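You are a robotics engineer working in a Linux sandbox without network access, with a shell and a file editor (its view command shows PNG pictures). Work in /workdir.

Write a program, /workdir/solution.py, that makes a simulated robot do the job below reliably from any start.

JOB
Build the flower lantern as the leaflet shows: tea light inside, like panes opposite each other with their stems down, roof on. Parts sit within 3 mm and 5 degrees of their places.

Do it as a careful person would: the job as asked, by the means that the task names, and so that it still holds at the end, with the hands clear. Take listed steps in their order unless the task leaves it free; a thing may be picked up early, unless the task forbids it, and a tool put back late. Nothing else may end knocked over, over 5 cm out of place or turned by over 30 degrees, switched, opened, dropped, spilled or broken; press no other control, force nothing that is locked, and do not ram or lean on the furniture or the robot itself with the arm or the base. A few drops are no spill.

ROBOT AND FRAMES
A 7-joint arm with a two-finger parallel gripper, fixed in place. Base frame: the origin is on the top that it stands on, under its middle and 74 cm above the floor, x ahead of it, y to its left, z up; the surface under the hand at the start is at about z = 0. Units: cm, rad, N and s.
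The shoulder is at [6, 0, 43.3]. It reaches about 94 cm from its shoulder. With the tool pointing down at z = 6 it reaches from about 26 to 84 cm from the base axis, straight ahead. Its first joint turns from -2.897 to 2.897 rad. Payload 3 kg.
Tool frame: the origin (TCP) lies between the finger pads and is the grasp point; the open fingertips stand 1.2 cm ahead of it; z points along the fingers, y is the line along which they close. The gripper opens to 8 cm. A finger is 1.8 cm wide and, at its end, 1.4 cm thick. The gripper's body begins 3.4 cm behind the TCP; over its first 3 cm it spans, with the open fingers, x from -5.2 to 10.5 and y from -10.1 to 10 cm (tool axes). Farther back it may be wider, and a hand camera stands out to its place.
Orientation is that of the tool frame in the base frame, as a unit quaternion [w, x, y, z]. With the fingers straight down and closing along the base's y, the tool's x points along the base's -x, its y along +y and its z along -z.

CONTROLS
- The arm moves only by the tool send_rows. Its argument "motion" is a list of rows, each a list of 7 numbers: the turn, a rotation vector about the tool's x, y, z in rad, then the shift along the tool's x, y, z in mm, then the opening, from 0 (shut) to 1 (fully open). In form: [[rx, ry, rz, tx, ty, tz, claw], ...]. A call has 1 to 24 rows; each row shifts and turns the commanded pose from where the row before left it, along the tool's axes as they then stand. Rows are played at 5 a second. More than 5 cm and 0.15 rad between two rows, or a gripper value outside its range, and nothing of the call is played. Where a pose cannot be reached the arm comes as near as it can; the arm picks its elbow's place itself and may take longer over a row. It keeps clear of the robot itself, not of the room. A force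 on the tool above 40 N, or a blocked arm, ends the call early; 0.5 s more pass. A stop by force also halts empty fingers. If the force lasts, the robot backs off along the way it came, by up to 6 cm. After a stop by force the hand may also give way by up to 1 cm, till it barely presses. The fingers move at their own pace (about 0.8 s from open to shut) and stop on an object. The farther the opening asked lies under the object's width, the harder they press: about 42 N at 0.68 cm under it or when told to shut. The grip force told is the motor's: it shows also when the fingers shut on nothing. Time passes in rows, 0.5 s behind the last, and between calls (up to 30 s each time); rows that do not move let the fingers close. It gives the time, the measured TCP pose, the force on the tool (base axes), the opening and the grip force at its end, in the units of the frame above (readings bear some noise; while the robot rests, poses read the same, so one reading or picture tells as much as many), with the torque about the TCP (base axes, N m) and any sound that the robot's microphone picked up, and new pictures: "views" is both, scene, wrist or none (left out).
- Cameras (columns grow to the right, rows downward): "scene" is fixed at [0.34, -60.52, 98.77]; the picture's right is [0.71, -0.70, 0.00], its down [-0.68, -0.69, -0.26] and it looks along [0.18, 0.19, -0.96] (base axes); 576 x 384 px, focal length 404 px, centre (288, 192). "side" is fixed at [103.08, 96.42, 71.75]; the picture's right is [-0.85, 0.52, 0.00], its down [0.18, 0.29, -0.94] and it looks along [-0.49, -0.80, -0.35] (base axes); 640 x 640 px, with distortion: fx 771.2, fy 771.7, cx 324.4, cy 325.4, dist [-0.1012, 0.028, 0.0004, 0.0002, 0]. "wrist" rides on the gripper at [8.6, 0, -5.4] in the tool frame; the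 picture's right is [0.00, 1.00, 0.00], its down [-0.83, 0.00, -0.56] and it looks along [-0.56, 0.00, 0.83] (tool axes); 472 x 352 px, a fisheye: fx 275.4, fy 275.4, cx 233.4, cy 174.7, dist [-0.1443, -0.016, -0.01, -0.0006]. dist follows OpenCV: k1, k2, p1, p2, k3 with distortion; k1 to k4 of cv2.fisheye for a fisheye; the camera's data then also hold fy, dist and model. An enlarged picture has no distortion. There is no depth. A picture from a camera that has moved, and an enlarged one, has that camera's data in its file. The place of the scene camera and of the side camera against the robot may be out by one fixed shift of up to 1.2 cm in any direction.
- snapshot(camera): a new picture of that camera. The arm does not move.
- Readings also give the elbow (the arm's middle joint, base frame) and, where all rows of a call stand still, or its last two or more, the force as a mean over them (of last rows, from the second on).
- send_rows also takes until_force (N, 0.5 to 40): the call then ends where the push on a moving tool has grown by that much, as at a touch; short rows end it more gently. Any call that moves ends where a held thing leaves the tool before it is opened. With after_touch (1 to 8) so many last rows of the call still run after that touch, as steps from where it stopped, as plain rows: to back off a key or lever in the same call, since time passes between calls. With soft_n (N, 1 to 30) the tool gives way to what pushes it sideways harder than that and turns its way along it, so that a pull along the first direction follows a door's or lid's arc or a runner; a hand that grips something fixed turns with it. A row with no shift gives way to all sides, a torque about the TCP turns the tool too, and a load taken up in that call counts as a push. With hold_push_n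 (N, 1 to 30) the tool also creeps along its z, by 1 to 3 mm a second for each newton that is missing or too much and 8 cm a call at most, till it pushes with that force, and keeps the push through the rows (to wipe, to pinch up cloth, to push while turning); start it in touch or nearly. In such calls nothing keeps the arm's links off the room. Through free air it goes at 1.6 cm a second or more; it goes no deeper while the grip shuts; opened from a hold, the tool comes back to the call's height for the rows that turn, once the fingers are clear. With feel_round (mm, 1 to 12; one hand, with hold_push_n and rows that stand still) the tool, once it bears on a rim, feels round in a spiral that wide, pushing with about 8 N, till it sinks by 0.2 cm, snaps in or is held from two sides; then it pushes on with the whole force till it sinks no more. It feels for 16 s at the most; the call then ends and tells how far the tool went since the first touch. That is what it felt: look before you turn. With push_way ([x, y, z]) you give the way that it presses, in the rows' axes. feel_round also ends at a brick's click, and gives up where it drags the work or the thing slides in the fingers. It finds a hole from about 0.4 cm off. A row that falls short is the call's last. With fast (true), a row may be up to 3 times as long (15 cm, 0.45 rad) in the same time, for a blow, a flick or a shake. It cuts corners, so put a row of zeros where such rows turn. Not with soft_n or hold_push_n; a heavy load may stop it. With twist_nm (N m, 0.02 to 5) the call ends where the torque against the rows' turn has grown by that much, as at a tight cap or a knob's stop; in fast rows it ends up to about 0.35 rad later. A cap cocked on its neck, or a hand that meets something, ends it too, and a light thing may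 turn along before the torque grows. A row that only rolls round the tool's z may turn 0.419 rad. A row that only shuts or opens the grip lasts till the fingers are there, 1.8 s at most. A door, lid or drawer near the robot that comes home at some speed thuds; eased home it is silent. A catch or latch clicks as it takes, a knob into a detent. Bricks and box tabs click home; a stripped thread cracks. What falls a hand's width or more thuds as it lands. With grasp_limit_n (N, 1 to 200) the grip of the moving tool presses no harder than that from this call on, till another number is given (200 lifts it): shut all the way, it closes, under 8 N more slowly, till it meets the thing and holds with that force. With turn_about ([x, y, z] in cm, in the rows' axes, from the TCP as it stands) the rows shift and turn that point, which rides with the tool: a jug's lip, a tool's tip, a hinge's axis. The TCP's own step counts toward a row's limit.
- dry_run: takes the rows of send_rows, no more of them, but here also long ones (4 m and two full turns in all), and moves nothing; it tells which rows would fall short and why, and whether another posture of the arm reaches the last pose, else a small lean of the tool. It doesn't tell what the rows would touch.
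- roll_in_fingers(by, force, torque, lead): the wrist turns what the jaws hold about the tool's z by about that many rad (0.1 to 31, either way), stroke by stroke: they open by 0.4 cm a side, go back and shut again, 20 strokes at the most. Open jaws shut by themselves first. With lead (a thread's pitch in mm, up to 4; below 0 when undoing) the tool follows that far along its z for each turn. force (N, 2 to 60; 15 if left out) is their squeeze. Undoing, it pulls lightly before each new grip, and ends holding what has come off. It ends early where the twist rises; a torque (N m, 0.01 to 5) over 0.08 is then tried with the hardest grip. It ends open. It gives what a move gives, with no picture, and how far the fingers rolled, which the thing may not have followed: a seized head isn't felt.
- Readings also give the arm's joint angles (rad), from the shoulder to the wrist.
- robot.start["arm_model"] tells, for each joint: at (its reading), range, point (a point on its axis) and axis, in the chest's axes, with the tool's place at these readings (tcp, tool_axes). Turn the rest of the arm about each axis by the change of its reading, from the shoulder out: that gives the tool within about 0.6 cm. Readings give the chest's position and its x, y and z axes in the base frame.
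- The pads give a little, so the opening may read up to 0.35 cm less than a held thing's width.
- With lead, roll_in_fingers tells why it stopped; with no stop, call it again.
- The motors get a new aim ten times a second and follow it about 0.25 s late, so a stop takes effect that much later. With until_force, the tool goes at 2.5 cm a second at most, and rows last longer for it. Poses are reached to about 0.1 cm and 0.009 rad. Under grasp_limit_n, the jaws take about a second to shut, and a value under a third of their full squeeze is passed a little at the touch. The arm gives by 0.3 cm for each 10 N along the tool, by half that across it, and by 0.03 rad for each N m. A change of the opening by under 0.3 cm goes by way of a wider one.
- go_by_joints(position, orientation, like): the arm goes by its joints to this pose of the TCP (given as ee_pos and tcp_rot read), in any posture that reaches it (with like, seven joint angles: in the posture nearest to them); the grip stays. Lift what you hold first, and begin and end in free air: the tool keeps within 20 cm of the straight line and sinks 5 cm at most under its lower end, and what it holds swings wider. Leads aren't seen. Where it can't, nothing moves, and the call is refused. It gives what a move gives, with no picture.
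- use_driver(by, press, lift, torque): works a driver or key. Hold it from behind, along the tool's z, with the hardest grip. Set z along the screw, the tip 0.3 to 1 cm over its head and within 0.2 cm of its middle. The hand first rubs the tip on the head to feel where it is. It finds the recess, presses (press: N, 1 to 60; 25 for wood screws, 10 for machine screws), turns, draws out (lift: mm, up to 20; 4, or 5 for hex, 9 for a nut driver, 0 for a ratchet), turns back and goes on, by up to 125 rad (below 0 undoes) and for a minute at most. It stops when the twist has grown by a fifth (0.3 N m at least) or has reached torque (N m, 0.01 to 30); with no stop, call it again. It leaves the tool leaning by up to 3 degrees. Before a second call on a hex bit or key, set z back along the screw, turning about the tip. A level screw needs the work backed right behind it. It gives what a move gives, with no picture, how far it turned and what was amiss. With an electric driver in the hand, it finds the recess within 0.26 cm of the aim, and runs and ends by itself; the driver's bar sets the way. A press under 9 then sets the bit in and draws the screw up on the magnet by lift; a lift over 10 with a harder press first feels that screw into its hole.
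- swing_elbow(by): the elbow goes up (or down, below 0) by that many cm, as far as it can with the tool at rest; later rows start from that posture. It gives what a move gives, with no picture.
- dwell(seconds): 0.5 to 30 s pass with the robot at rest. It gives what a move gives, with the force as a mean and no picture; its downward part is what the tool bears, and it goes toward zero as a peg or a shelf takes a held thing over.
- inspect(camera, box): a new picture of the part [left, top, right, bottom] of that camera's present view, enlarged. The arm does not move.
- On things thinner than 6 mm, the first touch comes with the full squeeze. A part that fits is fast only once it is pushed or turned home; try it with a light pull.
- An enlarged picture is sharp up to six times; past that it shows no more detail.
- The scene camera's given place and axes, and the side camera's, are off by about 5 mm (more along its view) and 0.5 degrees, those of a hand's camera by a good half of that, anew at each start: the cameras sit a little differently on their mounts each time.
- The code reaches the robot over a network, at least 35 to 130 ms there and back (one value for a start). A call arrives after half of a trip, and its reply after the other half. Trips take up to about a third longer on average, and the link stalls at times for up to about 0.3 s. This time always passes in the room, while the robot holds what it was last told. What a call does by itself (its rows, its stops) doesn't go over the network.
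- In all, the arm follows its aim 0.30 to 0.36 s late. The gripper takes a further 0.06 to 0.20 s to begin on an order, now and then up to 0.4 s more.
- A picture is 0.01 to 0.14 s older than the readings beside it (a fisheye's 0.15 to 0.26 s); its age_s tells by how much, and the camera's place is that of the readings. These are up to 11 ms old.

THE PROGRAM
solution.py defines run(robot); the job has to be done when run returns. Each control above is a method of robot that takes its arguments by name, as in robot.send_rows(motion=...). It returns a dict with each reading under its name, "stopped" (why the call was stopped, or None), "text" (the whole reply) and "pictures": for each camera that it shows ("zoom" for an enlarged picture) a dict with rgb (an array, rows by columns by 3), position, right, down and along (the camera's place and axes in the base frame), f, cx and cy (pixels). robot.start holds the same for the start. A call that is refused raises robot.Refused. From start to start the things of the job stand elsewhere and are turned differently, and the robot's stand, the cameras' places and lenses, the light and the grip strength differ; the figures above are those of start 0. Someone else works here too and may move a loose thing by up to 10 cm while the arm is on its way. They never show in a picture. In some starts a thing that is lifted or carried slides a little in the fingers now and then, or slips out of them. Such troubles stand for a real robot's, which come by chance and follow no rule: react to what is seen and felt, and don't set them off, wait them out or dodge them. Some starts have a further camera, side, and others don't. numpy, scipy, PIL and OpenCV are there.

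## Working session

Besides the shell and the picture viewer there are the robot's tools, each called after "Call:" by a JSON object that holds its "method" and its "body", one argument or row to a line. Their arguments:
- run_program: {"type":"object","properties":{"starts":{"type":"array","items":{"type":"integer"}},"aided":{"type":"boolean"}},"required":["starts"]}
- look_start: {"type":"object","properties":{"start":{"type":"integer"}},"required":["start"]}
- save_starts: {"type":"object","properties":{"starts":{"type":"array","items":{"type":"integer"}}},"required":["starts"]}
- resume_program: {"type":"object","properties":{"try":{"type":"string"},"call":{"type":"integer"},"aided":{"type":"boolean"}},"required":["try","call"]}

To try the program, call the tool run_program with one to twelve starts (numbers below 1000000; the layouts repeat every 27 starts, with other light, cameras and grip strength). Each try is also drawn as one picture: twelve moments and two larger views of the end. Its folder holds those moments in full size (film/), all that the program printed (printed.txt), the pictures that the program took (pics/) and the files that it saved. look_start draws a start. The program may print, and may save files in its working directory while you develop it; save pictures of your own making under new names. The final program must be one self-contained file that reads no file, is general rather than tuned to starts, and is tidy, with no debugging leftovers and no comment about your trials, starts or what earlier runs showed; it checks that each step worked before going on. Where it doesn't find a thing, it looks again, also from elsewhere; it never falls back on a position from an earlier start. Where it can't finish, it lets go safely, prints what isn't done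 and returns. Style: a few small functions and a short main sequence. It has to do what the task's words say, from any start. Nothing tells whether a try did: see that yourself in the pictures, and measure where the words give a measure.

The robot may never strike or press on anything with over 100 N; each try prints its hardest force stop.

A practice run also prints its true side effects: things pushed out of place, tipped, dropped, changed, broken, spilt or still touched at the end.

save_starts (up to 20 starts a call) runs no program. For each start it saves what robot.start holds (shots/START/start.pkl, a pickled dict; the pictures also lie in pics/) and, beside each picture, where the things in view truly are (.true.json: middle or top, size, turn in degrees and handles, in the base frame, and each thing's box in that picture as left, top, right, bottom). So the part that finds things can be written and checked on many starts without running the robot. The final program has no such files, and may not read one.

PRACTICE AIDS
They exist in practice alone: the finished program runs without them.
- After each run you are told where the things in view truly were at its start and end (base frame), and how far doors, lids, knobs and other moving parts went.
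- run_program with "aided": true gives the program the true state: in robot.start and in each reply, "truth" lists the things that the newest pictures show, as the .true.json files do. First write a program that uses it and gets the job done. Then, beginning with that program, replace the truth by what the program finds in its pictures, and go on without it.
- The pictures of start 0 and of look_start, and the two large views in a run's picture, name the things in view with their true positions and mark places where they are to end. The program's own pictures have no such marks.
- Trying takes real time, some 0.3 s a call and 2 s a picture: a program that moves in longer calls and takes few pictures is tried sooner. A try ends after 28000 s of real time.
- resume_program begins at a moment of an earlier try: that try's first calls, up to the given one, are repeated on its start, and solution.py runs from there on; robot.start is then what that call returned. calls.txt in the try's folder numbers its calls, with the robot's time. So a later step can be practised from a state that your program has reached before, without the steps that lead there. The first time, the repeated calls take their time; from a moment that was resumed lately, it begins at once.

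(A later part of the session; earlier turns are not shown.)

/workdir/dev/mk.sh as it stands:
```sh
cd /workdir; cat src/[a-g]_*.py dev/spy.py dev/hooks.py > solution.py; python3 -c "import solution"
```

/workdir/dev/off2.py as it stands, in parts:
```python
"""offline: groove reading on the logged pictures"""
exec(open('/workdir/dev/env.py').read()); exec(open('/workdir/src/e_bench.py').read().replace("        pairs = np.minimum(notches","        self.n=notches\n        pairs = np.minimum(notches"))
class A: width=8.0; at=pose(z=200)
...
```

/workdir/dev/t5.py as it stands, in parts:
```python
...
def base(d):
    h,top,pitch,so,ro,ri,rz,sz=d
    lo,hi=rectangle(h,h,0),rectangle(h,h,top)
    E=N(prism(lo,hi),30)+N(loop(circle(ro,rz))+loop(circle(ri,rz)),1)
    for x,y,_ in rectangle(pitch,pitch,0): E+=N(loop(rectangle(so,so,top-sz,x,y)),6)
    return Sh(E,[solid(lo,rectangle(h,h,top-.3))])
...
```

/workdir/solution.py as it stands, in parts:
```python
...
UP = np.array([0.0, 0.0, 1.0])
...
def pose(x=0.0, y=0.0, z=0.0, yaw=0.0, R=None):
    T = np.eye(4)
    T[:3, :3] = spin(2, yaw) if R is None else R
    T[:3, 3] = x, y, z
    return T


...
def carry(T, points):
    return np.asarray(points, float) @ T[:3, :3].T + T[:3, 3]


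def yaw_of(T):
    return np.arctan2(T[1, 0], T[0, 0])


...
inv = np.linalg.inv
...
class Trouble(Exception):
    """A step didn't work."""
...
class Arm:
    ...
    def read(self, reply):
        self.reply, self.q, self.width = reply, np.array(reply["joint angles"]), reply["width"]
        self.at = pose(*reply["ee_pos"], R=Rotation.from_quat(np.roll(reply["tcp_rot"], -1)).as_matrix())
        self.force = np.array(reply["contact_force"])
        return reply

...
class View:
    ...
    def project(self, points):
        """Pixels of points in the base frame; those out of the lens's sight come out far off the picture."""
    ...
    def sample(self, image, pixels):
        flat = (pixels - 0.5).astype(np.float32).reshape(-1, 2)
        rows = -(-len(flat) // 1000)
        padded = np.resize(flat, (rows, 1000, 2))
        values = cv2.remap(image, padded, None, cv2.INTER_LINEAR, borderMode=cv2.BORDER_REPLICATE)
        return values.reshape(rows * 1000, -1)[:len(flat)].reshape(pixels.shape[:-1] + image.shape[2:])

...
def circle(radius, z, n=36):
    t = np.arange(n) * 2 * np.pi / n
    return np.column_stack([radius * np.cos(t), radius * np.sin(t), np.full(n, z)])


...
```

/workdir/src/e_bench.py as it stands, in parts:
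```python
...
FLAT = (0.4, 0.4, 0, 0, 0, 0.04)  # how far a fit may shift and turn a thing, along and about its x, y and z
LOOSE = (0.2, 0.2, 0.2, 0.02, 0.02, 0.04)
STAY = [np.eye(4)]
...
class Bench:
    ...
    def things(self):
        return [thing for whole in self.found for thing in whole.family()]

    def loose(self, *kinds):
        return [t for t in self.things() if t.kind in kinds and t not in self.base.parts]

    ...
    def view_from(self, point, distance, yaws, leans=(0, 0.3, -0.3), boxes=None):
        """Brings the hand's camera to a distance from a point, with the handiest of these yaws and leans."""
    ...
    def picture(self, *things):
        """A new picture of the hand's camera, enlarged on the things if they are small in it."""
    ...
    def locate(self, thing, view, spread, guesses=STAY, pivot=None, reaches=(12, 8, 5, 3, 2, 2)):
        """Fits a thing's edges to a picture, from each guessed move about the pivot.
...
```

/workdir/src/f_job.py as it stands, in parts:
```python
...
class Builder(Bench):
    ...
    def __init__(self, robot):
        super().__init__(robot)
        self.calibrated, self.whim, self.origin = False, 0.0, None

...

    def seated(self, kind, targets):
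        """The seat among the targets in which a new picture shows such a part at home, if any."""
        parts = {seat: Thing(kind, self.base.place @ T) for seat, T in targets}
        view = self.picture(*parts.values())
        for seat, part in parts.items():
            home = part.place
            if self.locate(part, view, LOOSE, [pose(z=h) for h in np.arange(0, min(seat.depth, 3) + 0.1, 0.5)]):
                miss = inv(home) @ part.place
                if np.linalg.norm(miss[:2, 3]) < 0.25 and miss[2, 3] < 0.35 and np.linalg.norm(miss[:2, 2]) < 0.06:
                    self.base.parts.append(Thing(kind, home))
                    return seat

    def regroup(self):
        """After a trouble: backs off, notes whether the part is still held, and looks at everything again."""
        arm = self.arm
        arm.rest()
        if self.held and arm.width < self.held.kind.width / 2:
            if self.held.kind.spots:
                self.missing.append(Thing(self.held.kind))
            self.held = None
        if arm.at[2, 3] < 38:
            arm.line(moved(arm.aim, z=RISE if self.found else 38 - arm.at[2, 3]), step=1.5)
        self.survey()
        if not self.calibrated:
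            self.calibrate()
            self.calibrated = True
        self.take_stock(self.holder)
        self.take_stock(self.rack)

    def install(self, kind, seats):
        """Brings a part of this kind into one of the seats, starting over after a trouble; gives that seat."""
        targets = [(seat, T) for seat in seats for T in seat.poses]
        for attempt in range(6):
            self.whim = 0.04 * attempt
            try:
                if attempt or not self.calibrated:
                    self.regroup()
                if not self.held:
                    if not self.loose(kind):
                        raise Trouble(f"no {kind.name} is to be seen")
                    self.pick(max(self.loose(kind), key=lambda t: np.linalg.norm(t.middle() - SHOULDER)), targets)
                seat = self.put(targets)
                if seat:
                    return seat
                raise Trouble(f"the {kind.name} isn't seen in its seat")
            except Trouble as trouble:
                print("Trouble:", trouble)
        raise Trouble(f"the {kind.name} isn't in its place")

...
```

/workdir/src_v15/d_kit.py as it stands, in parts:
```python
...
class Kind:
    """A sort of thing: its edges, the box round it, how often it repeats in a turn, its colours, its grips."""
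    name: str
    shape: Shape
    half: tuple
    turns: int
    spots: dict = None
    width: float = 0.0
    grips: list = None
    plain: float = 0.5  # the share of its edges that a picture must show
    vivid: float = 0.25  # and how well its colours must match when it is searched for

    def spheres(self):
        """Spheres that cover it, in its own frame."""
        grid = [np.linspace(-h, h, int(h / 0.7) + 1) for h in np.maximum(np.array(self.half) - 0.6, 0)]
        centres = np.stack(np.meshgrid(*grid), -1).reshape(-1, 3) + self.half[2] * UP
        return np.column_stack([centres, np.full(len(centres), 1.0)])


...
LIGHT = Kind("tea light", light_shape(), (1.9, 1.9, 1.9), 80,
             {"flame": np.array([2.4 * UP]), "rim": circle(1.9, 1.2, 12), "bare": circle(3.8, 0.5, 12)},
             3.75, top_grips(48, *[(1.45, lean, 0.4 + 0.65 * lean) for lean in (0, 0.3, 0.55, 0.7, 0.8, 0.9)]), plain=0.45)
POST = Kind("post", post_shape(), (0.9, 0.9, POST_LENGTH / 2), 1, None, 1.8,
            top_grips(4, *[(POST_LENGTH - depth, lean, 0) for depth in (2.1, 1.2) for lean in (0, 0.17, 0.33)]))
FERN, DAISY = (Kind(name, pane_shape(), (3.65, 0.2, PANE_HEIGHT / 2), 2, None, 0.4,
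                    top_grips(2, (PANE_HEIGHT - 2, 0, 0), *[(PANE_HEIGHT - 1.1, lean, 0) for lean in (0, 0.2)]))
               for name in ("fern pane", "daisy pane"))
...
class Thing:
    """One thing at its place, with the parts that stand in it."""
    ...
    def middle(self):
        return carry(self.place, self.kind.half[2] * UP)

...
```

View /workdir/pics/a1.png

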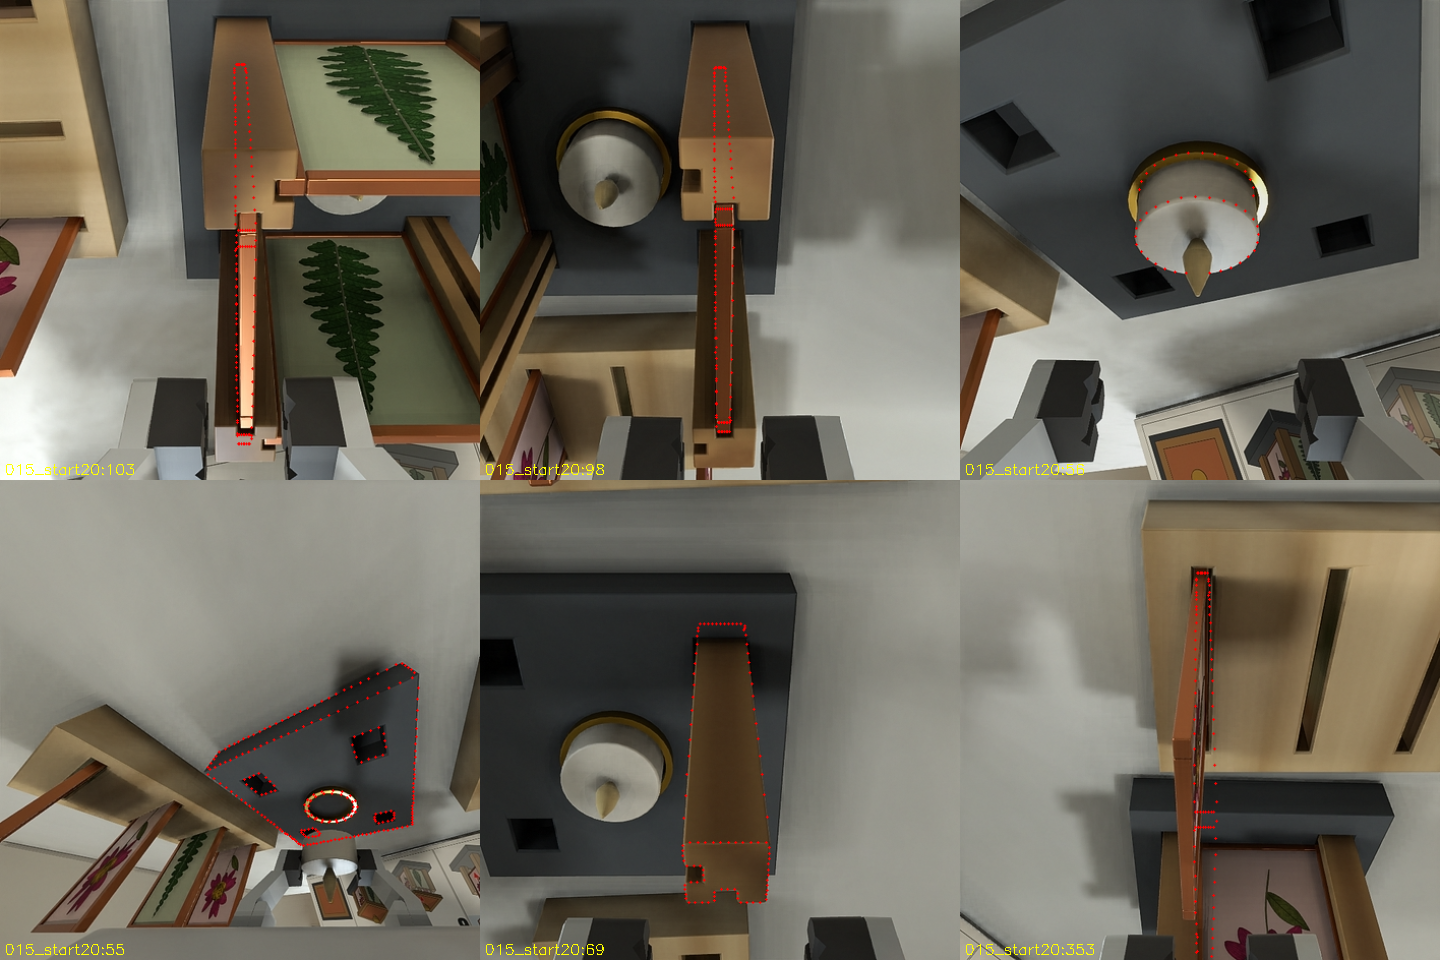

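```bash
cd /workdir; python3 - <<'EOF'
def sub(f,a,b,n=1):
    s=open(f).read(); assert s.count(a)>=1,(f,a); open(f,'w').write(s.replace(a,b,n))
s=open('src/f_job.py').read()
a=s.index('    def seated('); b=s.index('    def regroup(')
s=s[:a]+'''    def at_home(self, part, depth, view):
        """Whether a picture shows a part where it belongs in a seat that is so deep, rather than standing proud."""
        home, heights = part.place, [pose(z=h) for h in np.arange(0, min(depth, 3) + 0.1, 0.25)]
        seen = self.locate(part, view, SNUG, heights, reaches=(6, 4, 2, 2))
        miss, part.place = inv(home) @ part.place, home
        if part.kind is LIGHT:  # the empty ring has much the same edges, but is dark
            seen = seen and np.median(view.sample(view.smooth, view.project(carry(home, circle(1.2, 1.8))))) > (
                1.2 * np.median(view.sample(view.smooth, view.project(carry(home, circle(3.3, 0))))))
        return seen and np.linalg.norm(miss[:2, 3]) < 0.25 and miss[2, 3] < 0.35 and np.linalg.norm(miss[:2, 2]) < 0.06

    def seated(self, kind, targets):
        """The seat among the targets in which such a part is seen at home, from here or else from other sides."""
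        parts, first = {seat: Thing(kind, self.base.place @ T) for seat, T in targets}, yaw_of(self.arm.at)
        for look in range(4):
            if look:
                self.view_from(self.base.middle() + 7 * UP, 28, first + 1.9 * look + np.array([-1, -0.7, -0.4]))
            view = self.picture(*parts.values())
            for seat, part in parts.items():
                if self.at_home(part, seat.depth, view):
                    self.base.parts.append(part)
                    return seat

'''+s[b:]
open('src/f_job.py','w').write(s)
sub('src/e_bench.py','LOOSE = (0.2, 0.2, 0.2, 0.02, 0.02, 0.04)','SNUG = (0.15, 0.15, 0.08, 0.01, 0.01, 0.03)')
sub('src/f_job.py','''                if not self.held:
                    if not self.loose(kind):''','''                if self.stray and sum(t.kind is kind for t in self.things()) < kind.count:
                    seat = self.seated(kind, targets)
                    if seat:
                        self.stray = False
                        return seat
                    raise Trouble(f"the {kind.name} that left the fingers isn't to be seen")
                self.stray = False
                if not self.held:
                    if not self.loose(kind):''')
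sub('src/f_job.py','''                if seat:
                    return seat
                raise Trouble(f"the {kind.name} isn't seen in its seat")''','''                if seat:
                    return seat
                self.stray = True
                raise Trouble(f"the {kind.name} isn't seen in its seat")''')
sub('src/f_job.py','''            self.held = None
        if arm.at''','''            self.held, self.stray = None, True
        if arm.at''')
sub('src/f_job.py','self.calibrated, self.whim, self.origin = False, 0.0, None','self.calibrated, self.stray, self.whim, self.origin = False, False, 0.0, None')
sub('src/d_kit.py','''    plain: float''','''    count: int = 1
    plain: float''')
sub('src/d_kit.py','for lean in (0, 0.17, 0.33)]))','for lean in (0, 0.17, 0.33)]), 4)')
sub('src/d_kit.py','for lean in (0, 0.2)]))','for lean in (0, 0.2)]), 2)')
EOF
sh dev/mk.sh; cat src/[a-g]_*.py | grep -v '# DEV' > solution.py; python3 -c "import solution"
```

```text
(no output)
```

Call:
{"method": "run_program", "body": {
  "starts": [1020,2006,3001,4002,5019,6022,7023,8025,9026,10000,11005,12009]
}}

```text
start 1020: the program ran to its end; ended at 467 s after 315 calls; force stops 0; side effects: none; picture: runs/016_start1020/film.png
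truly, at the start (base frame, cm): slate lantern base middle [43.8, -15.2, 1.6], turned 69.0 degrees; battery tea light middle [61.5, -34.3, 1.9], turned 151.0 degrees; grooved post middle [18.6, -16.1, 7.2], turned 6.0 degrees; grooved post middle [18.0, -10.1, 7.2], turned 96.0 degrees; grooved post middle [24.6, -15.5, 7.2], turned 96.0 degrees; grooved post middle [24.0, -9.5, 7.2], turned -174.0 degrees; fern pane middle [62.7, -26.8, 6.1], turned -5.0 degrees; daisy pane middle [63.1, -22.4, 6.1], turned -5.0 degrees; fern pane middle [63.5, -18.0, 6.1], turned -5.0 degrees; daisy pane middle [63.9, -13.6, 6.1], turned -5.0 degrees; lantern roof middle [8.9, -29.1, 2.8], turned 28.0 degrees; lantern leaflet middle [44.2, 11.8, 13.3], turned -10.0 degrees; pane holder middle [63.3, -20.2, 1.5], turned -5.0 degrees
truly, at the end (base frame, cm): slate lantern base middle [43.8, -15.2, 1.6], turned 69.0 degrees; battery tea light middle [43.8, -15.1, 4.5], turned -162.0 degrees; grooved post middle [41.4, -9.7, 7.1], turned -111.0 degrees; grooved post middle [38.3, -17.5, 7.1], turned -22.0 degrees; grooved post middle [46.2, -20.6, 7.1], turned 69.0 degrees; grooved post middle [49.3, -12.8, 7.1], turned 159.0 degrees; fern pane middle [42.2, -19.1, 7.9], turned -21.0 degrees; daisy pane middle [47.8, -16.6, 7.9], turned 69.0 degrees; fern pane middle [45.3, -11.2, 7.9], turned -21.0 degrees; daisy pane middle [39.9, -13.6, 7.9], turned 68.0 degrees; lantern roof middle [43.7, -15.2, 15.1], turned 159.0 degrees; lantern leaflet middle [44.2, 11.8, 13.3], turned -10.0 degrees; pane holder middle [63.3, -20.2, 1.5], turned -5.0 degrees; post holder middle [21.3, -12.8, 1.5], turned 6.0 degrees
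The lantern is built.

start 2006: the program ran to its end; ended at 465 s after 311 calls; force stops 0; side effects: none; picture: runs/016_start2006/film.png
truly, at the start (base frame, cm): slate lantern base middle [44.1, -21.0, 1.6], turned -21.0 degrees; battery tea light middle [50.7, -7.8, 1.9], turned 170.0 degrees; grooved post middle [20.2, -18.5, 7.2], turned 17.0 degrees; grooved post middle [18.5, -12.7, 7.2], turned 107.0 degrees; grooved post middle [26.0, -16.8, 7.2], turned 107.0 degrees; grooved post middle [24.3, -11.0, 7.2], turned -163.0 degrees; fern pane middle [62.0, -30.6, 6.1], turned -15.0 degrees; daisy pane middle [63.1, -26.4, 6.1], turned -15.0 degrees; fern pane middle [64.2, -22.1, 6.1], turned -15.0 degrees; daisy pane middle [65.3, -17.9, 6.1], turned -15.0 degrees; lantern roof middle [8.8, -30.0, 2.8], turned -4.0 degrees; pane holder middle [63.7, -24.2, 1.5], turned -15.0 degrees; post holder middle [22.3, -14.7, 1.5], turned 17.0 degrees; lantern leaflet middle [39.3, 10.2, 13.3], turned -3.0 degrees
truly, at the end (base frame, cm): slate lantern base middle [44.1, -21.0, 1.6], turned -21.0 degrees; battery tea light middle [44.1, -21.0, 4.5], turned 157.0 degrees; grooved post middle [41.8, -15.5, 7.1], turned -112.0 degrees; grooved post middle [38.7, -23.3, 7.1], turned -21.0 degrees; grooved post middle [46.5, -26.4, 7.1], turned 69.0 degrees; grooved post middle [49.6, -18.6, 7.1], turned 159.0 degrees; fern pane middle [42.6, -24.8, 7.9], turned -21.0 degrees; daisy pane middle [48.1, -22.5, 7.9], turned 69.0 degrees; fern pane middle [45.6, -17.0, 7.9], turned -22.0 degrees; daisy pane middle [40.2, -19.4, 7.9], turned -112.0 degrees; lantern roof middle [44.1, -21.0, 15.1], turned 158.0 degrees; pane holder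 middle [63.7, -24.2, 1.5], turned -15.0 degrees; post holder middle [22.3, -14.7, 1.5], turned 17.0 degrees; lantern leaflet middle [39.3, 10.2, 13.3], turned -3.0 degrees
The lantern is built.

start 3001: the program ran to its end; ended at 582 s after 388 calls; force stops 0; side effects: none; picture: runs/016_start3001/film.png
truly, at the start (base frame, cm): slate lantern base middle [42.6, -29.6, 1.6], turned -67.0 degrees; battery tea light middle [83.3, -34.6, 1.9], turned -19.0 degrees; grooved post middle [21.9, -22.1, 7.2], turned -6.0 degrees; grooved post middle [22.6, -16.2, 7.2], turned 84.0 degrees; grooved post middle [27.9, -22.8, 7.2], turned 84.0 degrees; grooved post middle [28.5, -16.8, 7.2], turned 174.0 degrees; fern pane middle [66.1, -23.8, 6.1], turned -8.0 degrees; daisy pane middle [66.7, -19.4, 6.1], turned -8.0 degrees; fern pane middle [67.3, -15.0, 6.1], turned -8.0 degrees; daisy pane middle [68.0, -10.7, 6.1], turned -8.0 degrees; lantern roof middle [9.4, -24.3, 2.8], turned 4.0 degrees; post holder middle [25.2, -19.5, 1.5], turned -6.0 degrees; pane holder middle [67.0, -17.2, 1.5], turned -8.0 degrees
truly, at the end (base frame, cm): slate lantern base middle [42.6, -29.6, 1.6], turned -67.0 degrees; battery tea light middle [42.6, -29.6, 4.5], turned 75.0 degrees; grooved post middle [48.0, -31.9, 7.1], turned 113.0 degrees; grooved post middle [37.1, -27.3, 7.1], turned -67.0 degrees; grooved post middle [44.8, -24.1, 7.1], turned -157.0 degrees; grooved post middle [40.3, -35.1, 7.1], turned 21.0 degrees; fern pane middle [44.1, -33.5, 7.9], turned 23.0 degrees; daisy pane middle [46.4, -28.0, 7.9], turned -67.0 degrees; fern pane middle [41.0, -25.7, 7.9], turned -157.0 degrees; daisy pane middle [38.7, -31.1, 7.9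], turned -67.0 degrees; lantern roof middle [42.5, -29.6, 15.1], turned -157.0 degrees; post holder middle [25.3, -19.5, 1.5], turned -6.0 degrees; pane holder middle [67.0, -17.2, 1.5], turned -8.0 degrees; lantern leaflet middle [39.6, 9.6, 13.3], turned 9.0 degrees
Trouble: the fingers don't get round the tea light
The lantern is built.

start 4002: the program ran to its end; ended at 490 s after 313 calls; force stops 0; side effects: none; picture: runs/016_start4002/film.png
truly, at the start (base frame, cm): slate lantern base middle [46.3, -20.7, 1.6], turned 25.0 degrees; battery tea light middle [68.5, -30.0, 1.9], turned -131.0 degrees; grooved post middle [21.5, -12.6, 7.2], turned -5.0 degrees; grooved post middle [22.0, -6.6, 7.2], turned 85.0 degrees; grooved post middle [27.5, -13.2, 7.2], turned 85.0 degrees; grooved post middle [28.0, -7.2, 7.2], turned 175.0 degrees; fern pane middle [67.2, -18.5, 6.1], turned 11.0 degrees; daisy pane middle [66.4, -14.2, 6.1], turned 11.0 degrees; fern pane middle [65.6, -9.8, 6.1], turned 11.0 degrees; daisy pane middle [64.8, -5.5, 6.1], turned 11.0 degrees; lantern roof middle [5.6, -21.5, 2.8], turned 29.0 degrees; post holder middle [24.8, -9.9, 1.5], turned -5.0 degrees
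truly, at the end (base frame, cm): slate lantern base middle [46.3, -20.7, 1.6], turned 25.0 degrees; battery tea light middle [46.3, -20.8, 4.5], turned -126.0 degrees; grooved post middle [48.3, -15.1, 7.1], turned -154.0 degrees; grooved post middle [40.7, -18.7, 7.1], turned -65.0 degrees; grooved post middle [51.9, -22.7, 7.1], turned 116.0 degrees; grooved post middle [44.3, -26.3, 7.1], turned 26.0 degrees; fern pane middle [48.1, -24.5, 7.9], turned 26.0 degrees; daisy pane middle [50.1, -18.9, 7.9], turned -65.0 degrees; fern pane middle [44.5, -16.9, 7.9], turned 25.0 degrees; daisy pane middle [42.5, -22.6, 7.9], turned -65.0 degrees; lantern roof middle [46.3, -20.6, 15.1], turned -154.0 degrees; pane holder middle [66.0, -12.0, 1.5], turned 11.0 degrees; post holder middle [24.8, -9.9, 1.5], turned -5.0 degrees; lantern leaflet middle [42.1, 13.1, 13.3], turned -4.0 degrees
The lantern is built.

start 5019: the program ran to its end; ended at 479 s after 338 calls; force stops 0; side effects: none; picture: runs/016_start5019/film.png
truly, at the start (base frame, cm): slate lantern base middle [40.5, -16.0, 1.6], turned -131.0 degrees; battery tea light middle [52.2, -28.4, 1.9], turned 4.0 degrees; grooved post middle [28.7, 1.0, 7.2], turned -35.0 degrees; grooved post middle [32.1, 5.9, 7.2], turned 55.0 degrees; grooved post middle [33.6, -2.5, 7.2], turned 55.0 degrees; grooved post middle [37.0, 2.4, 7.2], turned 145.0 degrees; fern pane middle [57.9, -35.8, 6.1], turned -49.0 degrees; daisy pane middle [61.3, -33.0, 6.1], turned -49.0 degrees; fern pane middle [64.6, -30.1, 6.1], turned -49.0 degrees; daisy pane middle [67.9, -27.2, 6.1], turned -49.0 degrees; lantern roof middle [26.3, 20.0, 2.8], turned -42.0 degrees; lantern leaflet middle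 [67.0, 0.7, 13.3], turned -48.0 degrees; post holder middle [32.9, 1.7, 1.5], turned -35.0 degrees
truly, at the end (base frame, cm): slate lantern base middle [40.5, -16.0, 1.6], turned -131.0 degrees; battery tea light middle [40.6, -16.0, 4.5], turned 32.0 degrees; grooved post middle [40.2, -10.1, 7.1], turned -131.0 degrees; grooved post middle [34.6, -16.4, 7.1], turned -41.0 degrees; grooved post middle [46.5, -15.6, 7.1], turned 139.0 degrees; grooved post middle [41.0, -21.9, 7.1], turned 49.0 degrees; fern pane middle [43.3, -12.8, 7.9], turned -41.0 degrees; daisy pane middle [37.4, -13.2, 7.9], turned -131.0 degrees; fern pane middle [37.9, -19.2, 7.9], turned -41.0 degrees; daisy pane middle [43.8, -18.8, 7.9], turned 49.0 degrees; lantern roof middle [40.6, -16.0, 15.1], turned -41.0 degrees; post holder middle [32.8, 1.7, 1.5], turned -35.0 degrees; lantern leaflet middle [67.0, 0.7, 13.3], turned -48.0 degrees; pane holder middle [62.9, -31.5, 1.5], turned -49.0 degrees
Trouble: the roof isn't where it was
The lantern is built.

start 6022: the program ran to its end; ended at 532 s after 356 calls; force stops 0; side effects: none; picture: runs/016_start6022/film.png
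truly, at the start (base frame, cm): slate lantern base middle [36.9, -35.5, 1.6], turned 177.0 degrees; battery tea light middle [40.4, -20.4, 1.9], turned -174.0 degrees; grooved post middle [19.1, -13.2, 7.2], turned -27.0 degrees; grooved post middle [21.8, -7.8, 7.2], turned 63.0 degrees; grooved post middle [24.4, -15.9, 7.2], turned 63.0 degrees; grooved post middle [27.1, -10.6, 7.2], turned 153.0 degrees; fern pane middle [68.6, -18.2, 6.1], turned 33.0 degrees; daisy pane middle [66.2, -14.5, 6.1], turned 33.0 degrees; fern pane middle [63.8, -10.9, 6.1], turned 33.0 degrees; daisy pane middle [61.4, -7.2, 6.1], turned 33.0 degrees; lantern roof middle [8.0, -25.8, 2.8], turned -1.0 degrees; post holder middle [23.1, -11.9, 1.5], turned -27.0 degrees
truly, at the end (base frame, cm): slate lantern base middle [36.9, -35.5, 1.6], turned 177.0 degrees; battery tea light middle [36.9, -35.5, 4.5], turned 157.0 degrees; grooved post middle [40.9, -40.0, 7.1], turned 87.0 degrees; grooved post middle [33.0, -31.0, 7.1], turned -93.0 degrees; grooved post middle [41.4, -31.6, 7.1], turned 177.0 degrees; grooved post middle [32.5, -39.4, 7.1], turned -3.0 degrees; fern pane middle [36.7, -39.7, 7.9], turned -3.0 degrees; daisy pane middle [41.2, -35.8, 7.9], turned 87.0 degrees; fern pane middle [37.2, -31.3, 7.9], turned -4.0 degrees; daisy pane middle [32.7, -35.2, 7.9], turned -93.0 degrees; lantern roof middle [37.0, -35.4, 15.1], turned -93.0 degrees; post holder middle [23.1, -11.9, 1.5], turned -27.0 degrees; pane holder middle [65.0, -12.7, 1.5], turned 33.0 degrees
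Trouble: no fern pane is to be seen
The lantern is built.

start 7023: the program ran to its end; ended at 475 s after 316 calls; force stops 0; side effects: none; picture: runs/016_start7023/film.png
truly, at the start (base frame, cm): slate lantern base middle [47.1, -11.7, 1.6], turned 9.0 degrees; battery tea light middle [77.1, 15.5, 1.9], turned -173.0 degrees; grooved post middle [24.2, -15.0, 7.2], turned 47.0 degrees; grooved post middle [19.8, -10.9, 7.2], turned 137.0 degrees; grooved post middle [28.2, -10.6, 7.2], turned 137.0 degrees; grooved post middle [23.9, -6.5, 7.2], turned -133.0 degrees; fern pane middle [67.0, 5.6, 6.1], turned 72.0 degrees; daisy pane middle [62.8, 7.0, 6.1], turned 72.0 degrees; fern pane middle [58.6, 8.4, 6.1], turned 72.0 degrees; daisy pane middle [54.4, 9.7, 6.1], turned 72.0 degrees; lantern roof middle [23.9, -36.8, 2.8], turned 35.0 degrees; post holder middle [24.0, -10.8, 1.5], turned 47.0 degrees; pane holder middle [60.7, 7.7, 1.5], turned 72.0 degrees
truly, at the end (base frame, cm): slate lantern base middle [47.1, -11.7, 1.6], turned 9.0 degrees; battery tea light middle [47.1, -11.8, 4.5], turned 125.0 degrees; grooved post middle [50.6, -6.9, 7.1], turned -171.0 degrees; grooved post middle [42.3, -8.2, 7.1], turned -81.0 degrees; grooved post middle [52.0, -15.2, 7.1], turned 99.0 degrees; grooved post middle [43.7, -16.6, 7.1], turned 9.0 degrees; fern pane middle [47.8, -15.9, 7.9], turned 9.0 degrees; daisy pane middle [51.3, -11.1, 7.9], turned 99.0 degrees; fern pane middle [46.4, -7.5, 7.9], turned 9.0 degrees; daisy pane middle [43.0, -12.4, 7.9], turned 99.0 degrees; lantern roof middle [47.2, -11.7, 15.1], turned 99.0 degrees; post holder middle [24.0, -10.8, 1.5], turned 47.0 degrees; pane holder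 middle [60.7, 7.7, 1.5], turned 72.0 degrees; lantern leaflet middle [32.1, 24.4, 13.3], turned 29.0 degrees
The lantern is built.

start 8025: the program ran to its end; ended at 499 s after 343 calls; force stops 0; side effects: none; picture: runs/016_start8025/film.png
truly, at the start (base frame, cm): slate lantern base middle [46.3, -20.7, 1.6], turned 25.0 degrees; battery tea light middle [68.5, -30.0, 1.9], turned -131.0 degrees; grooved post middle [21.5, -12.6, 7.2], turned -5.0 degrees; grooved post middle [22.0, -6.6, 7.2], turned 85.0 degrees; grooved post middle [27.5, -13.2, 7.2], turned 85.0 degrees; grooved post middle [28.0, -7.2, 7.2], turned 175.0 degrees; fern pane middle [67.2, -18.5, 6.1], turned 11.0 degrees; daisy pane middle [66.4, -14.1, 6.1], turned 11.0 degrees; fern pane middle [65.6, -9.8, 6.1], turned 11.0 degrees; daisy pane middle [64.8, -5.5, 6.1], turned 11.0 degrees; lantern roof middle [5.6, -21.5, 2.8], turned 29.0 degrees
truly, at the end (base frame, cm): slate lantern base middle [46.3, -20.7, 1.6], turned 25.0 degrees; battery tea light middle [46.3, -20.7, 4.5], turned -128.0 degrees; grooved post middle [48.3, -15.1, 7.1], turned -155.0 degrees; grooved post middle [40.7, -18.7, 7.1], turned -65.0 degrees; grooved post middle [51.9, -22.7, 7.1], turned 115.0 degrees; grooved post middle [44.3, -26.3, 7.1], turned 25.0 degrees; fern pane middle [48.1, -24.5, 7.9], turned 25.0 degrees; daisy pane middle [50.1, -18.9, 7.9], turned -65.0 degrees; fern pane middle [44.5, -16.9, 7.9], turned 25.0 degrees; daisy pane middle [42.5, -22.5, 7.9], turned -64.0 degrees; lantern roof middle [46.3, -20.6, 15.1], turned 25.0 degrees; pane holder middle [66.0, -12.0, 1.5], turned 11.0 degrees; post holder middle [24.8, -9.9, 1.5], turned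 -5.0 degrees; lantern leaflet middle [42.1, 13.1, 13.3], turned -4.0 degrees
Trouble: the arm was stopped on its way
The lantern is built.

start 9026: the program ran to its end; ended at 454 s after 301 calls; force stops 0; side effects: none; picture: runs/016_start9026/film.png
truly, at the start (base frame, cm): slate lantern base middle [44.1, -21.0, 1.6], turned -21.0 degrees; battery tea light middle [50.7, -7.8, 1.9], turned 170.0 degrees; grooved post middle [20.2, -18.5, 7.2], turned 17.0 degrees; grooved post middle [18.5, -12.7, 7.2], turned 107.0 degrees; grooved post middle [26.0, -16.8, 7.2], turned 107.0 degrees; grooved post middle [24.3, -11.0, 7.2], turned -163.0 degrees; fern pane middle [62.0, -30.6, 6.1], turned -15.0 degrees; daisy pane middle [63.1, -26.4, 6.1], turned -15.0 degrees; fern pane middle [64.2, -22.1, 6.1], turned -15.0 degrees; daisy pane middle [65.3, -17.9, 6.1], turned -15.0 degrees; lantern roof middle [8.8, -30.0, 2.8], turned -4.0 degrees; lantern leaflet middle [39.3, 10.2, 13.3], turned -3.0 degrees; pane holder middle [63.7, -24.2, 1.5], turned -15.0 degrees; post holder middle [22.3, -14.7, 1.5], turned 17.0 degrees
truly, at the end (base frame, cm): slate lantern base middle [44.1, -20.9, 1.6], turned -21.0 degrees; battery tea light middle [44.2, -20.9, 4.5], turned 156.0 degrees; grooved post middle [41.7, -15.5, 7.1], turned -111.0 degrees; grooved post middle [38.7, -23.3, 7.1], turned -22.0 degrees; grooved post middle [46.5, -26.4, 7.1], turned 69.0 degrees; grooved post middle [49.6, -18.6, 7.1], turned 158.0 degrees; fern pane middle [42.5, -24.9, 7.9], turned -22.0 degrees; daisy pane middle [48.0, -22.5, 7.9], turned -111.0 degrees; fern pane middle [45.6, -17.1, 7.9], turned -21.0 degrees; daisy pane middle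 [40.2, -19.4, 7.9], turned -111.0 degrees; lantern roof middle [44.1, -20.9, 15.1], turned 158.0 degrees; pane holder middle [63.7, -24.2, 1.5], turned -15.0 degrees; post holder middle [22.3, -14.7, 1.5], turned 17.0 degrees; lantern leaflet middle [39.3, 10.2, 13.3], turned -3.0 degrees
The lantern is built.

start 10000: the program ran to its end; ended at 558 s after 378 calls; force stops 0; side effects: none; picture: runs/016_start10000/film.png
truly, at the start (base frame, cm): slate lantern base middle [9.8, -28.1, 1.6], turned 4.0 degrees; battery tea light middle [27.9, -27.6, 1.9], turned 74.0 degrees; grooved post middle [24.2, -8.5, 7.2], turned -86.0 degrees; grooved post middle [30.1, -8.1, 7.2], turned 4.0 degrees; grooved post middle [24.6, -14.5, 7.2], turned 4.0 degrees; grooved post middle [30.6, -14.1, 7.2], turned 94.0 degrees; fern pane middle [20.1, -42.6, 6.1], turned -123.0 degrees; daisy pane middle [23.8, -45.0, 6.1], turned -123.0 degrees; fern pane middle [27.5, -47.4, 6.1], turned -123.0 degrees; daisy pane middle [31.1, -49.8, 6.1], turned -123.0 degrees; lantern roof middle [26.3, 11.6, 2.8], turned -70.0 degrees; lantern leaflet middle [52.1, -26.4, 13.3], turned -87.0 degrees; post holder middle [27.4, -11.3, 1.5], turned -86.0 degrees
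truly, at the end (base frame, cm): slate lantern base middle [9.8, -28.1, 1.6], turned 4.0 degrees; battery tea light middle [9.7, -28.1, 4.5], turned 99.0 degrees; grooved post middle [14.2, -32.0, 7.1], turned 94.0 degrees; grooved post middle [13.7, -23.6, 7.1], turned -177.0 degrees; grooved post middle [5.3, -24.2, 7.1], turned -86.0 degrees; grooved post middle [5.8, -32.5, 7.1], turned 4.0 degrees; fern pane middle [9.5, -23.9, 7.9], turned 4.0 degrees; daisy pane middle [5.6, -28.3, 7.9], turned -86.0 degrees; fern pane middle [10.1, -32.2, 7.9], turned -176.0 degrees; daisy pane middle [13.9, -27.7, 7.9], turned -86.0 degrees; lantern roof middle [9.8, -28.1, 15.1], turned 3.0 degrees; pane holder middle [25.6, -46.2, 1.5], turned -123.0 degrees; post holder middle [27.4, -11.3, 1.5], turned -86.0 degrees
Trouble: the roof isn't where it was
Trouble: the roof isn't where it was
The lantern is built.

start 11005: the program ran to its end; ended at 480 s after 342 calls; force stops 0; side effects: none; picture: runs/016_start11005/film.png
truly, at the start (base frame, cm): slate lantern base middle [43.7, -14.8, 1.6], turned -14.0 degrees; battery tea light middle [80.1, -27.1, 1.9], turned 164.0 degrees; grooved post middle [29.4, -0.8, 7.2], turned -29.0 degrees; grooved post middle [32.3, 4.4, 7.2], turned 61.0 degrees; grooved post middle [34.7, -3.7, 7.2], turned 61.0 degrees; grooved post middle [37.6, 1.6, 7.2], turned 151.0 degrees; fern pane middle [50.0, -42.3, 6.1], turned -10.0 degrees; daisy pane middle [50.8, -38.0, 6.1], turned -10.0 degrees; fern pane middle [51.6, -33.6, 6.1], turned -10.0 degrees; daisy pane middle [52.3, -29.3, 6.1], turned -10.0 degrees; lantern roof middle [22.4, 11.5, 2.8], turned -38.0 degrees; lantern leaflet middle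 [61.3, 8.8, 13.3], turned -65.0 degrees; post holder middle [33.5, 0.4, 1.5], turned -29.0 degrees
truly, at the end (base frame, cm): slate lantern base middle [43.7, -14.8, 1.6], turned -14.0 degrees; battery tea light middle [43.7, -14.9, 4.5], turned -150.0 degrees; grooved post middle [38.6, -17.9, 7.1], turned -14.0 degrees; grooved post middle [48.8, -11.8, 7.1], turned 166.0 degrees; grooved post middle [40.6, -9.7, 7.1], turned -104.0 degrees; grooved post middle [46.8, -19.9, 7.1], turned 76.0 degrees; fern pane middle [42.6, -18.9, 7.9], turned -13.0 degrees; daisy pane middle [47.8, -15.9, 7.9], turned 76.0 degrees; fern pane middle [44.6, -10.7, 7.9], turned -14.0 degrees; daisy pane middle [39.6, -13.7, 7.9], turned 76.0 degrees; lantern roof middle [43.7, -14.9, 15.1], turned 166.0 degrees; post holder middle [33.5, 0.4, 1.5], turned -29.0 degrees; pane holder middle [51.2, -35.8, 1.5], turned -10.0 degrees; lantern leaflet middle [61.3, 8.8, 13.3], turned -65.0 degrees
Trouble: the pane rack isn't where it was
The lantern is built.

start 12009: the program ran to its end; ended at 491 s after 323 calls; force stops 0; side effects: none; picture: runs/016_start12009/film.png
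truly, at the start (base frame, cm): slate lantern base middle [43.8, -15.2, 1.6], turned 69.0 degrees; battery tea light middle [61.5, -34.3, 1.9], turned 151.0 degrees; grooved post middle [18.6, -16.1, 7.2], turned 6.0 degrees; grooved post middle [18.0, -10.1, 7.2], turned 96.0 degrees; grooved post middle [24.6, -15.5, 7.2], turned 96.0 degrees; grooved post middle [24.0, -9.5, 7.2], turned -174.0 degrees; fern pane middle [62.7, -26.8, 6.1], turned -5.0 degrees; daisy pane middle [63.1, -22.4, 6.1], turned -5.0 degrees; fern pane middle [63.5, -18.0, 6.1], turned -5.0 degrees; daisy pane middle [63.9, -13.6, 6.1], turned -5.0 degrees; lantern roof middle [8.9, -29.1, 2.8], turned 28.0 degrees; post holder middle [21.3, -12.8, 1.5], turned 6.0 degrees; pane holder middle [63.3, -20.2, 1.5], turned -5.0 degrees
truly, at the end (base frame, cm): slate lantern base middle [43.8, -15.2, 1.6], turned 69.0 degrees; battery tea light middle [43.8, -15.2, 4.5], turned -162.0 degrees; grooved post middle [41.4, -9.7, 7.1], turned -111.0 degrees; grooved post middle [38.3, -17.5, 7.1], turned -23.0 degrees; grooved post middle [46.2, -20.6, 7.1], turned 69.0 degrees; grooved post middle [49.2, -12.8, 7.1], turned 159.0 degrees; fern pane middle [42.2, -19.1, 7.9], turned -21.0 degrees; daisy pane middle [47.7, -16.7, 7.9], turned 69.0 degrees; fern pane middle [45.3, -11.3, 7.9], turned -21.0 degrees; daisy pane middle [39.9, -13.6, 7.9], turned -112.0 degrees; lantern roof middle [43.8, -15.2, 15.1], turned 159.0 degrees; lantern leaflet middle [44.2, 11.8, 13.3], turned -10.0 degrees; pane holder middle [63.3, -20.2, 1.5], turned -5.0 degrees; post holder middle [21.3, -12.8, 1.5], turned 6.0 degrees
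The lantern is built.
```

```bash
cd /workdir; cp solution.py dev/solution_016.py; head -c 600 runs/016_start8025/calls.txt; echo; grep -n -i 'stop' runs/016_start8025/calls.txt | head -5 | cut -c1-300; ls runs/016_start8025/pics | wc -l; ls runs/016_start8025/pics | head -5; cat runs/016_start8025/printed.txt
```

```text
1 1.1 s dwell
2 3.4 s send_rows
3 5.1 s go_by_joints
4 6.2 s dwell
5 6.2 s snapshot
6 6.9 s inspect
7 8.2 s inspect
8 8.5 s inspect
9 10.4 s go_by_joints
10 11.4 s dwell
11 11.5 s snapshot
12 16.6 s go_by_joints
13 17.7 s dwell
14 17.7 s snapshot
15 18.5 s inspect
16 18.9 s inspect
17 19.8 s inspect
18 22.5 s go_by_joints
19 23.6 s dwell
20 23.6 s snapshot
21 24.6 s inspect
22 28.6 s go_by_joints
23 31.1 s go_by_joints
24 32.1 s dwell
25 32.2 s snapshot
26 32.9 s inspect
27 33.2 s inspect
28 33.5 s inspect
29 35.8 s go_by_joints
30 37.9 s go_by_joints
31 39.0 s dwell
32 39.0 s snapshot
33 42.0
170
000_scene.json
000_scene.png
000_side.json
000_side.png
000_wrist.json
Trouble: the arm was stopped on its way
The lantern is built.
```

View /workdir/runs/016_start8025/film.png

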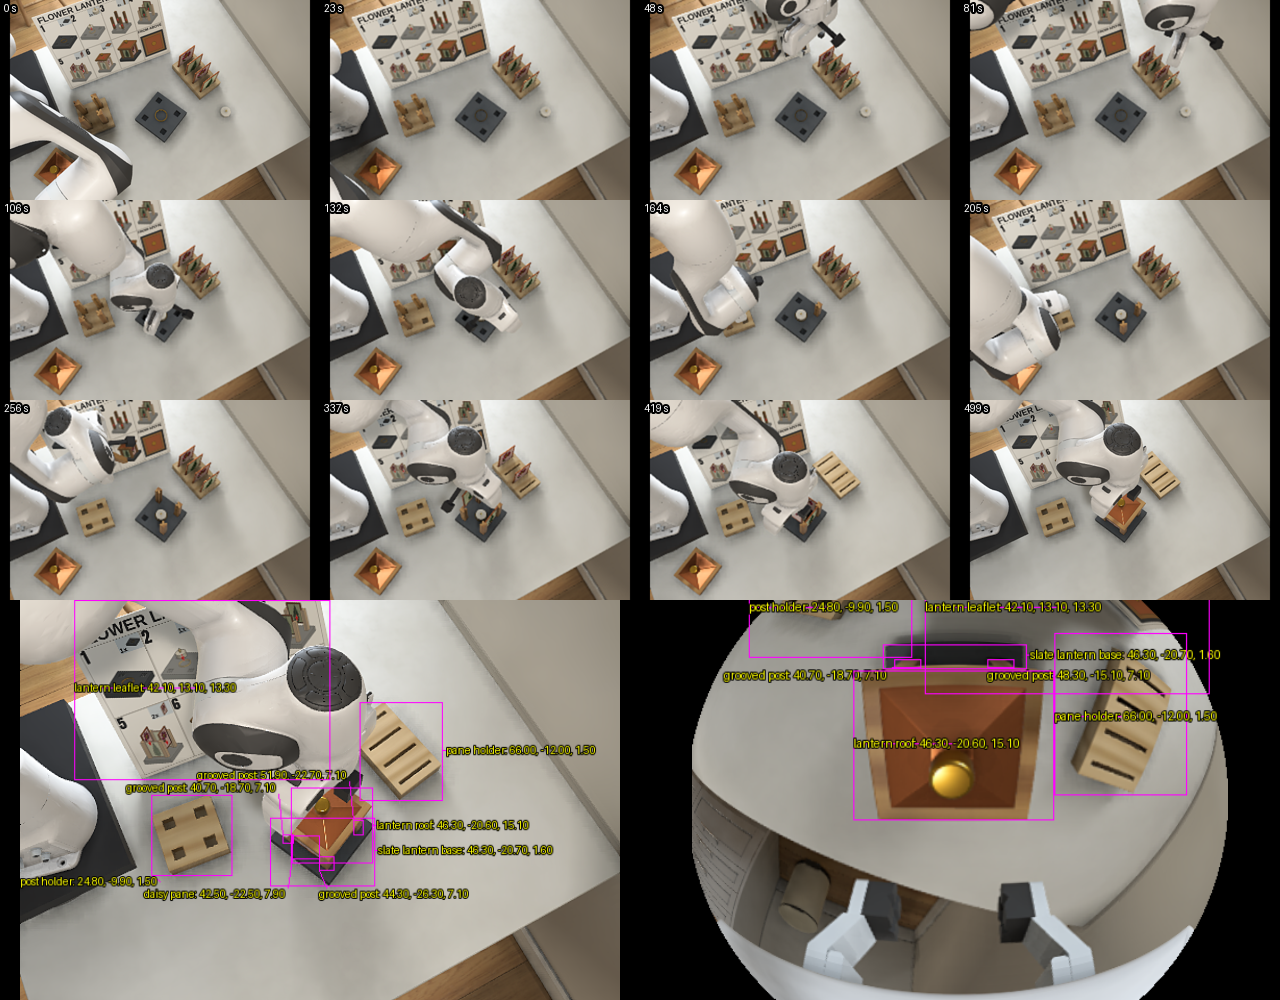

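```bash
cd /workdir; sh dev/mk.sh
```

```text
(no output)
```

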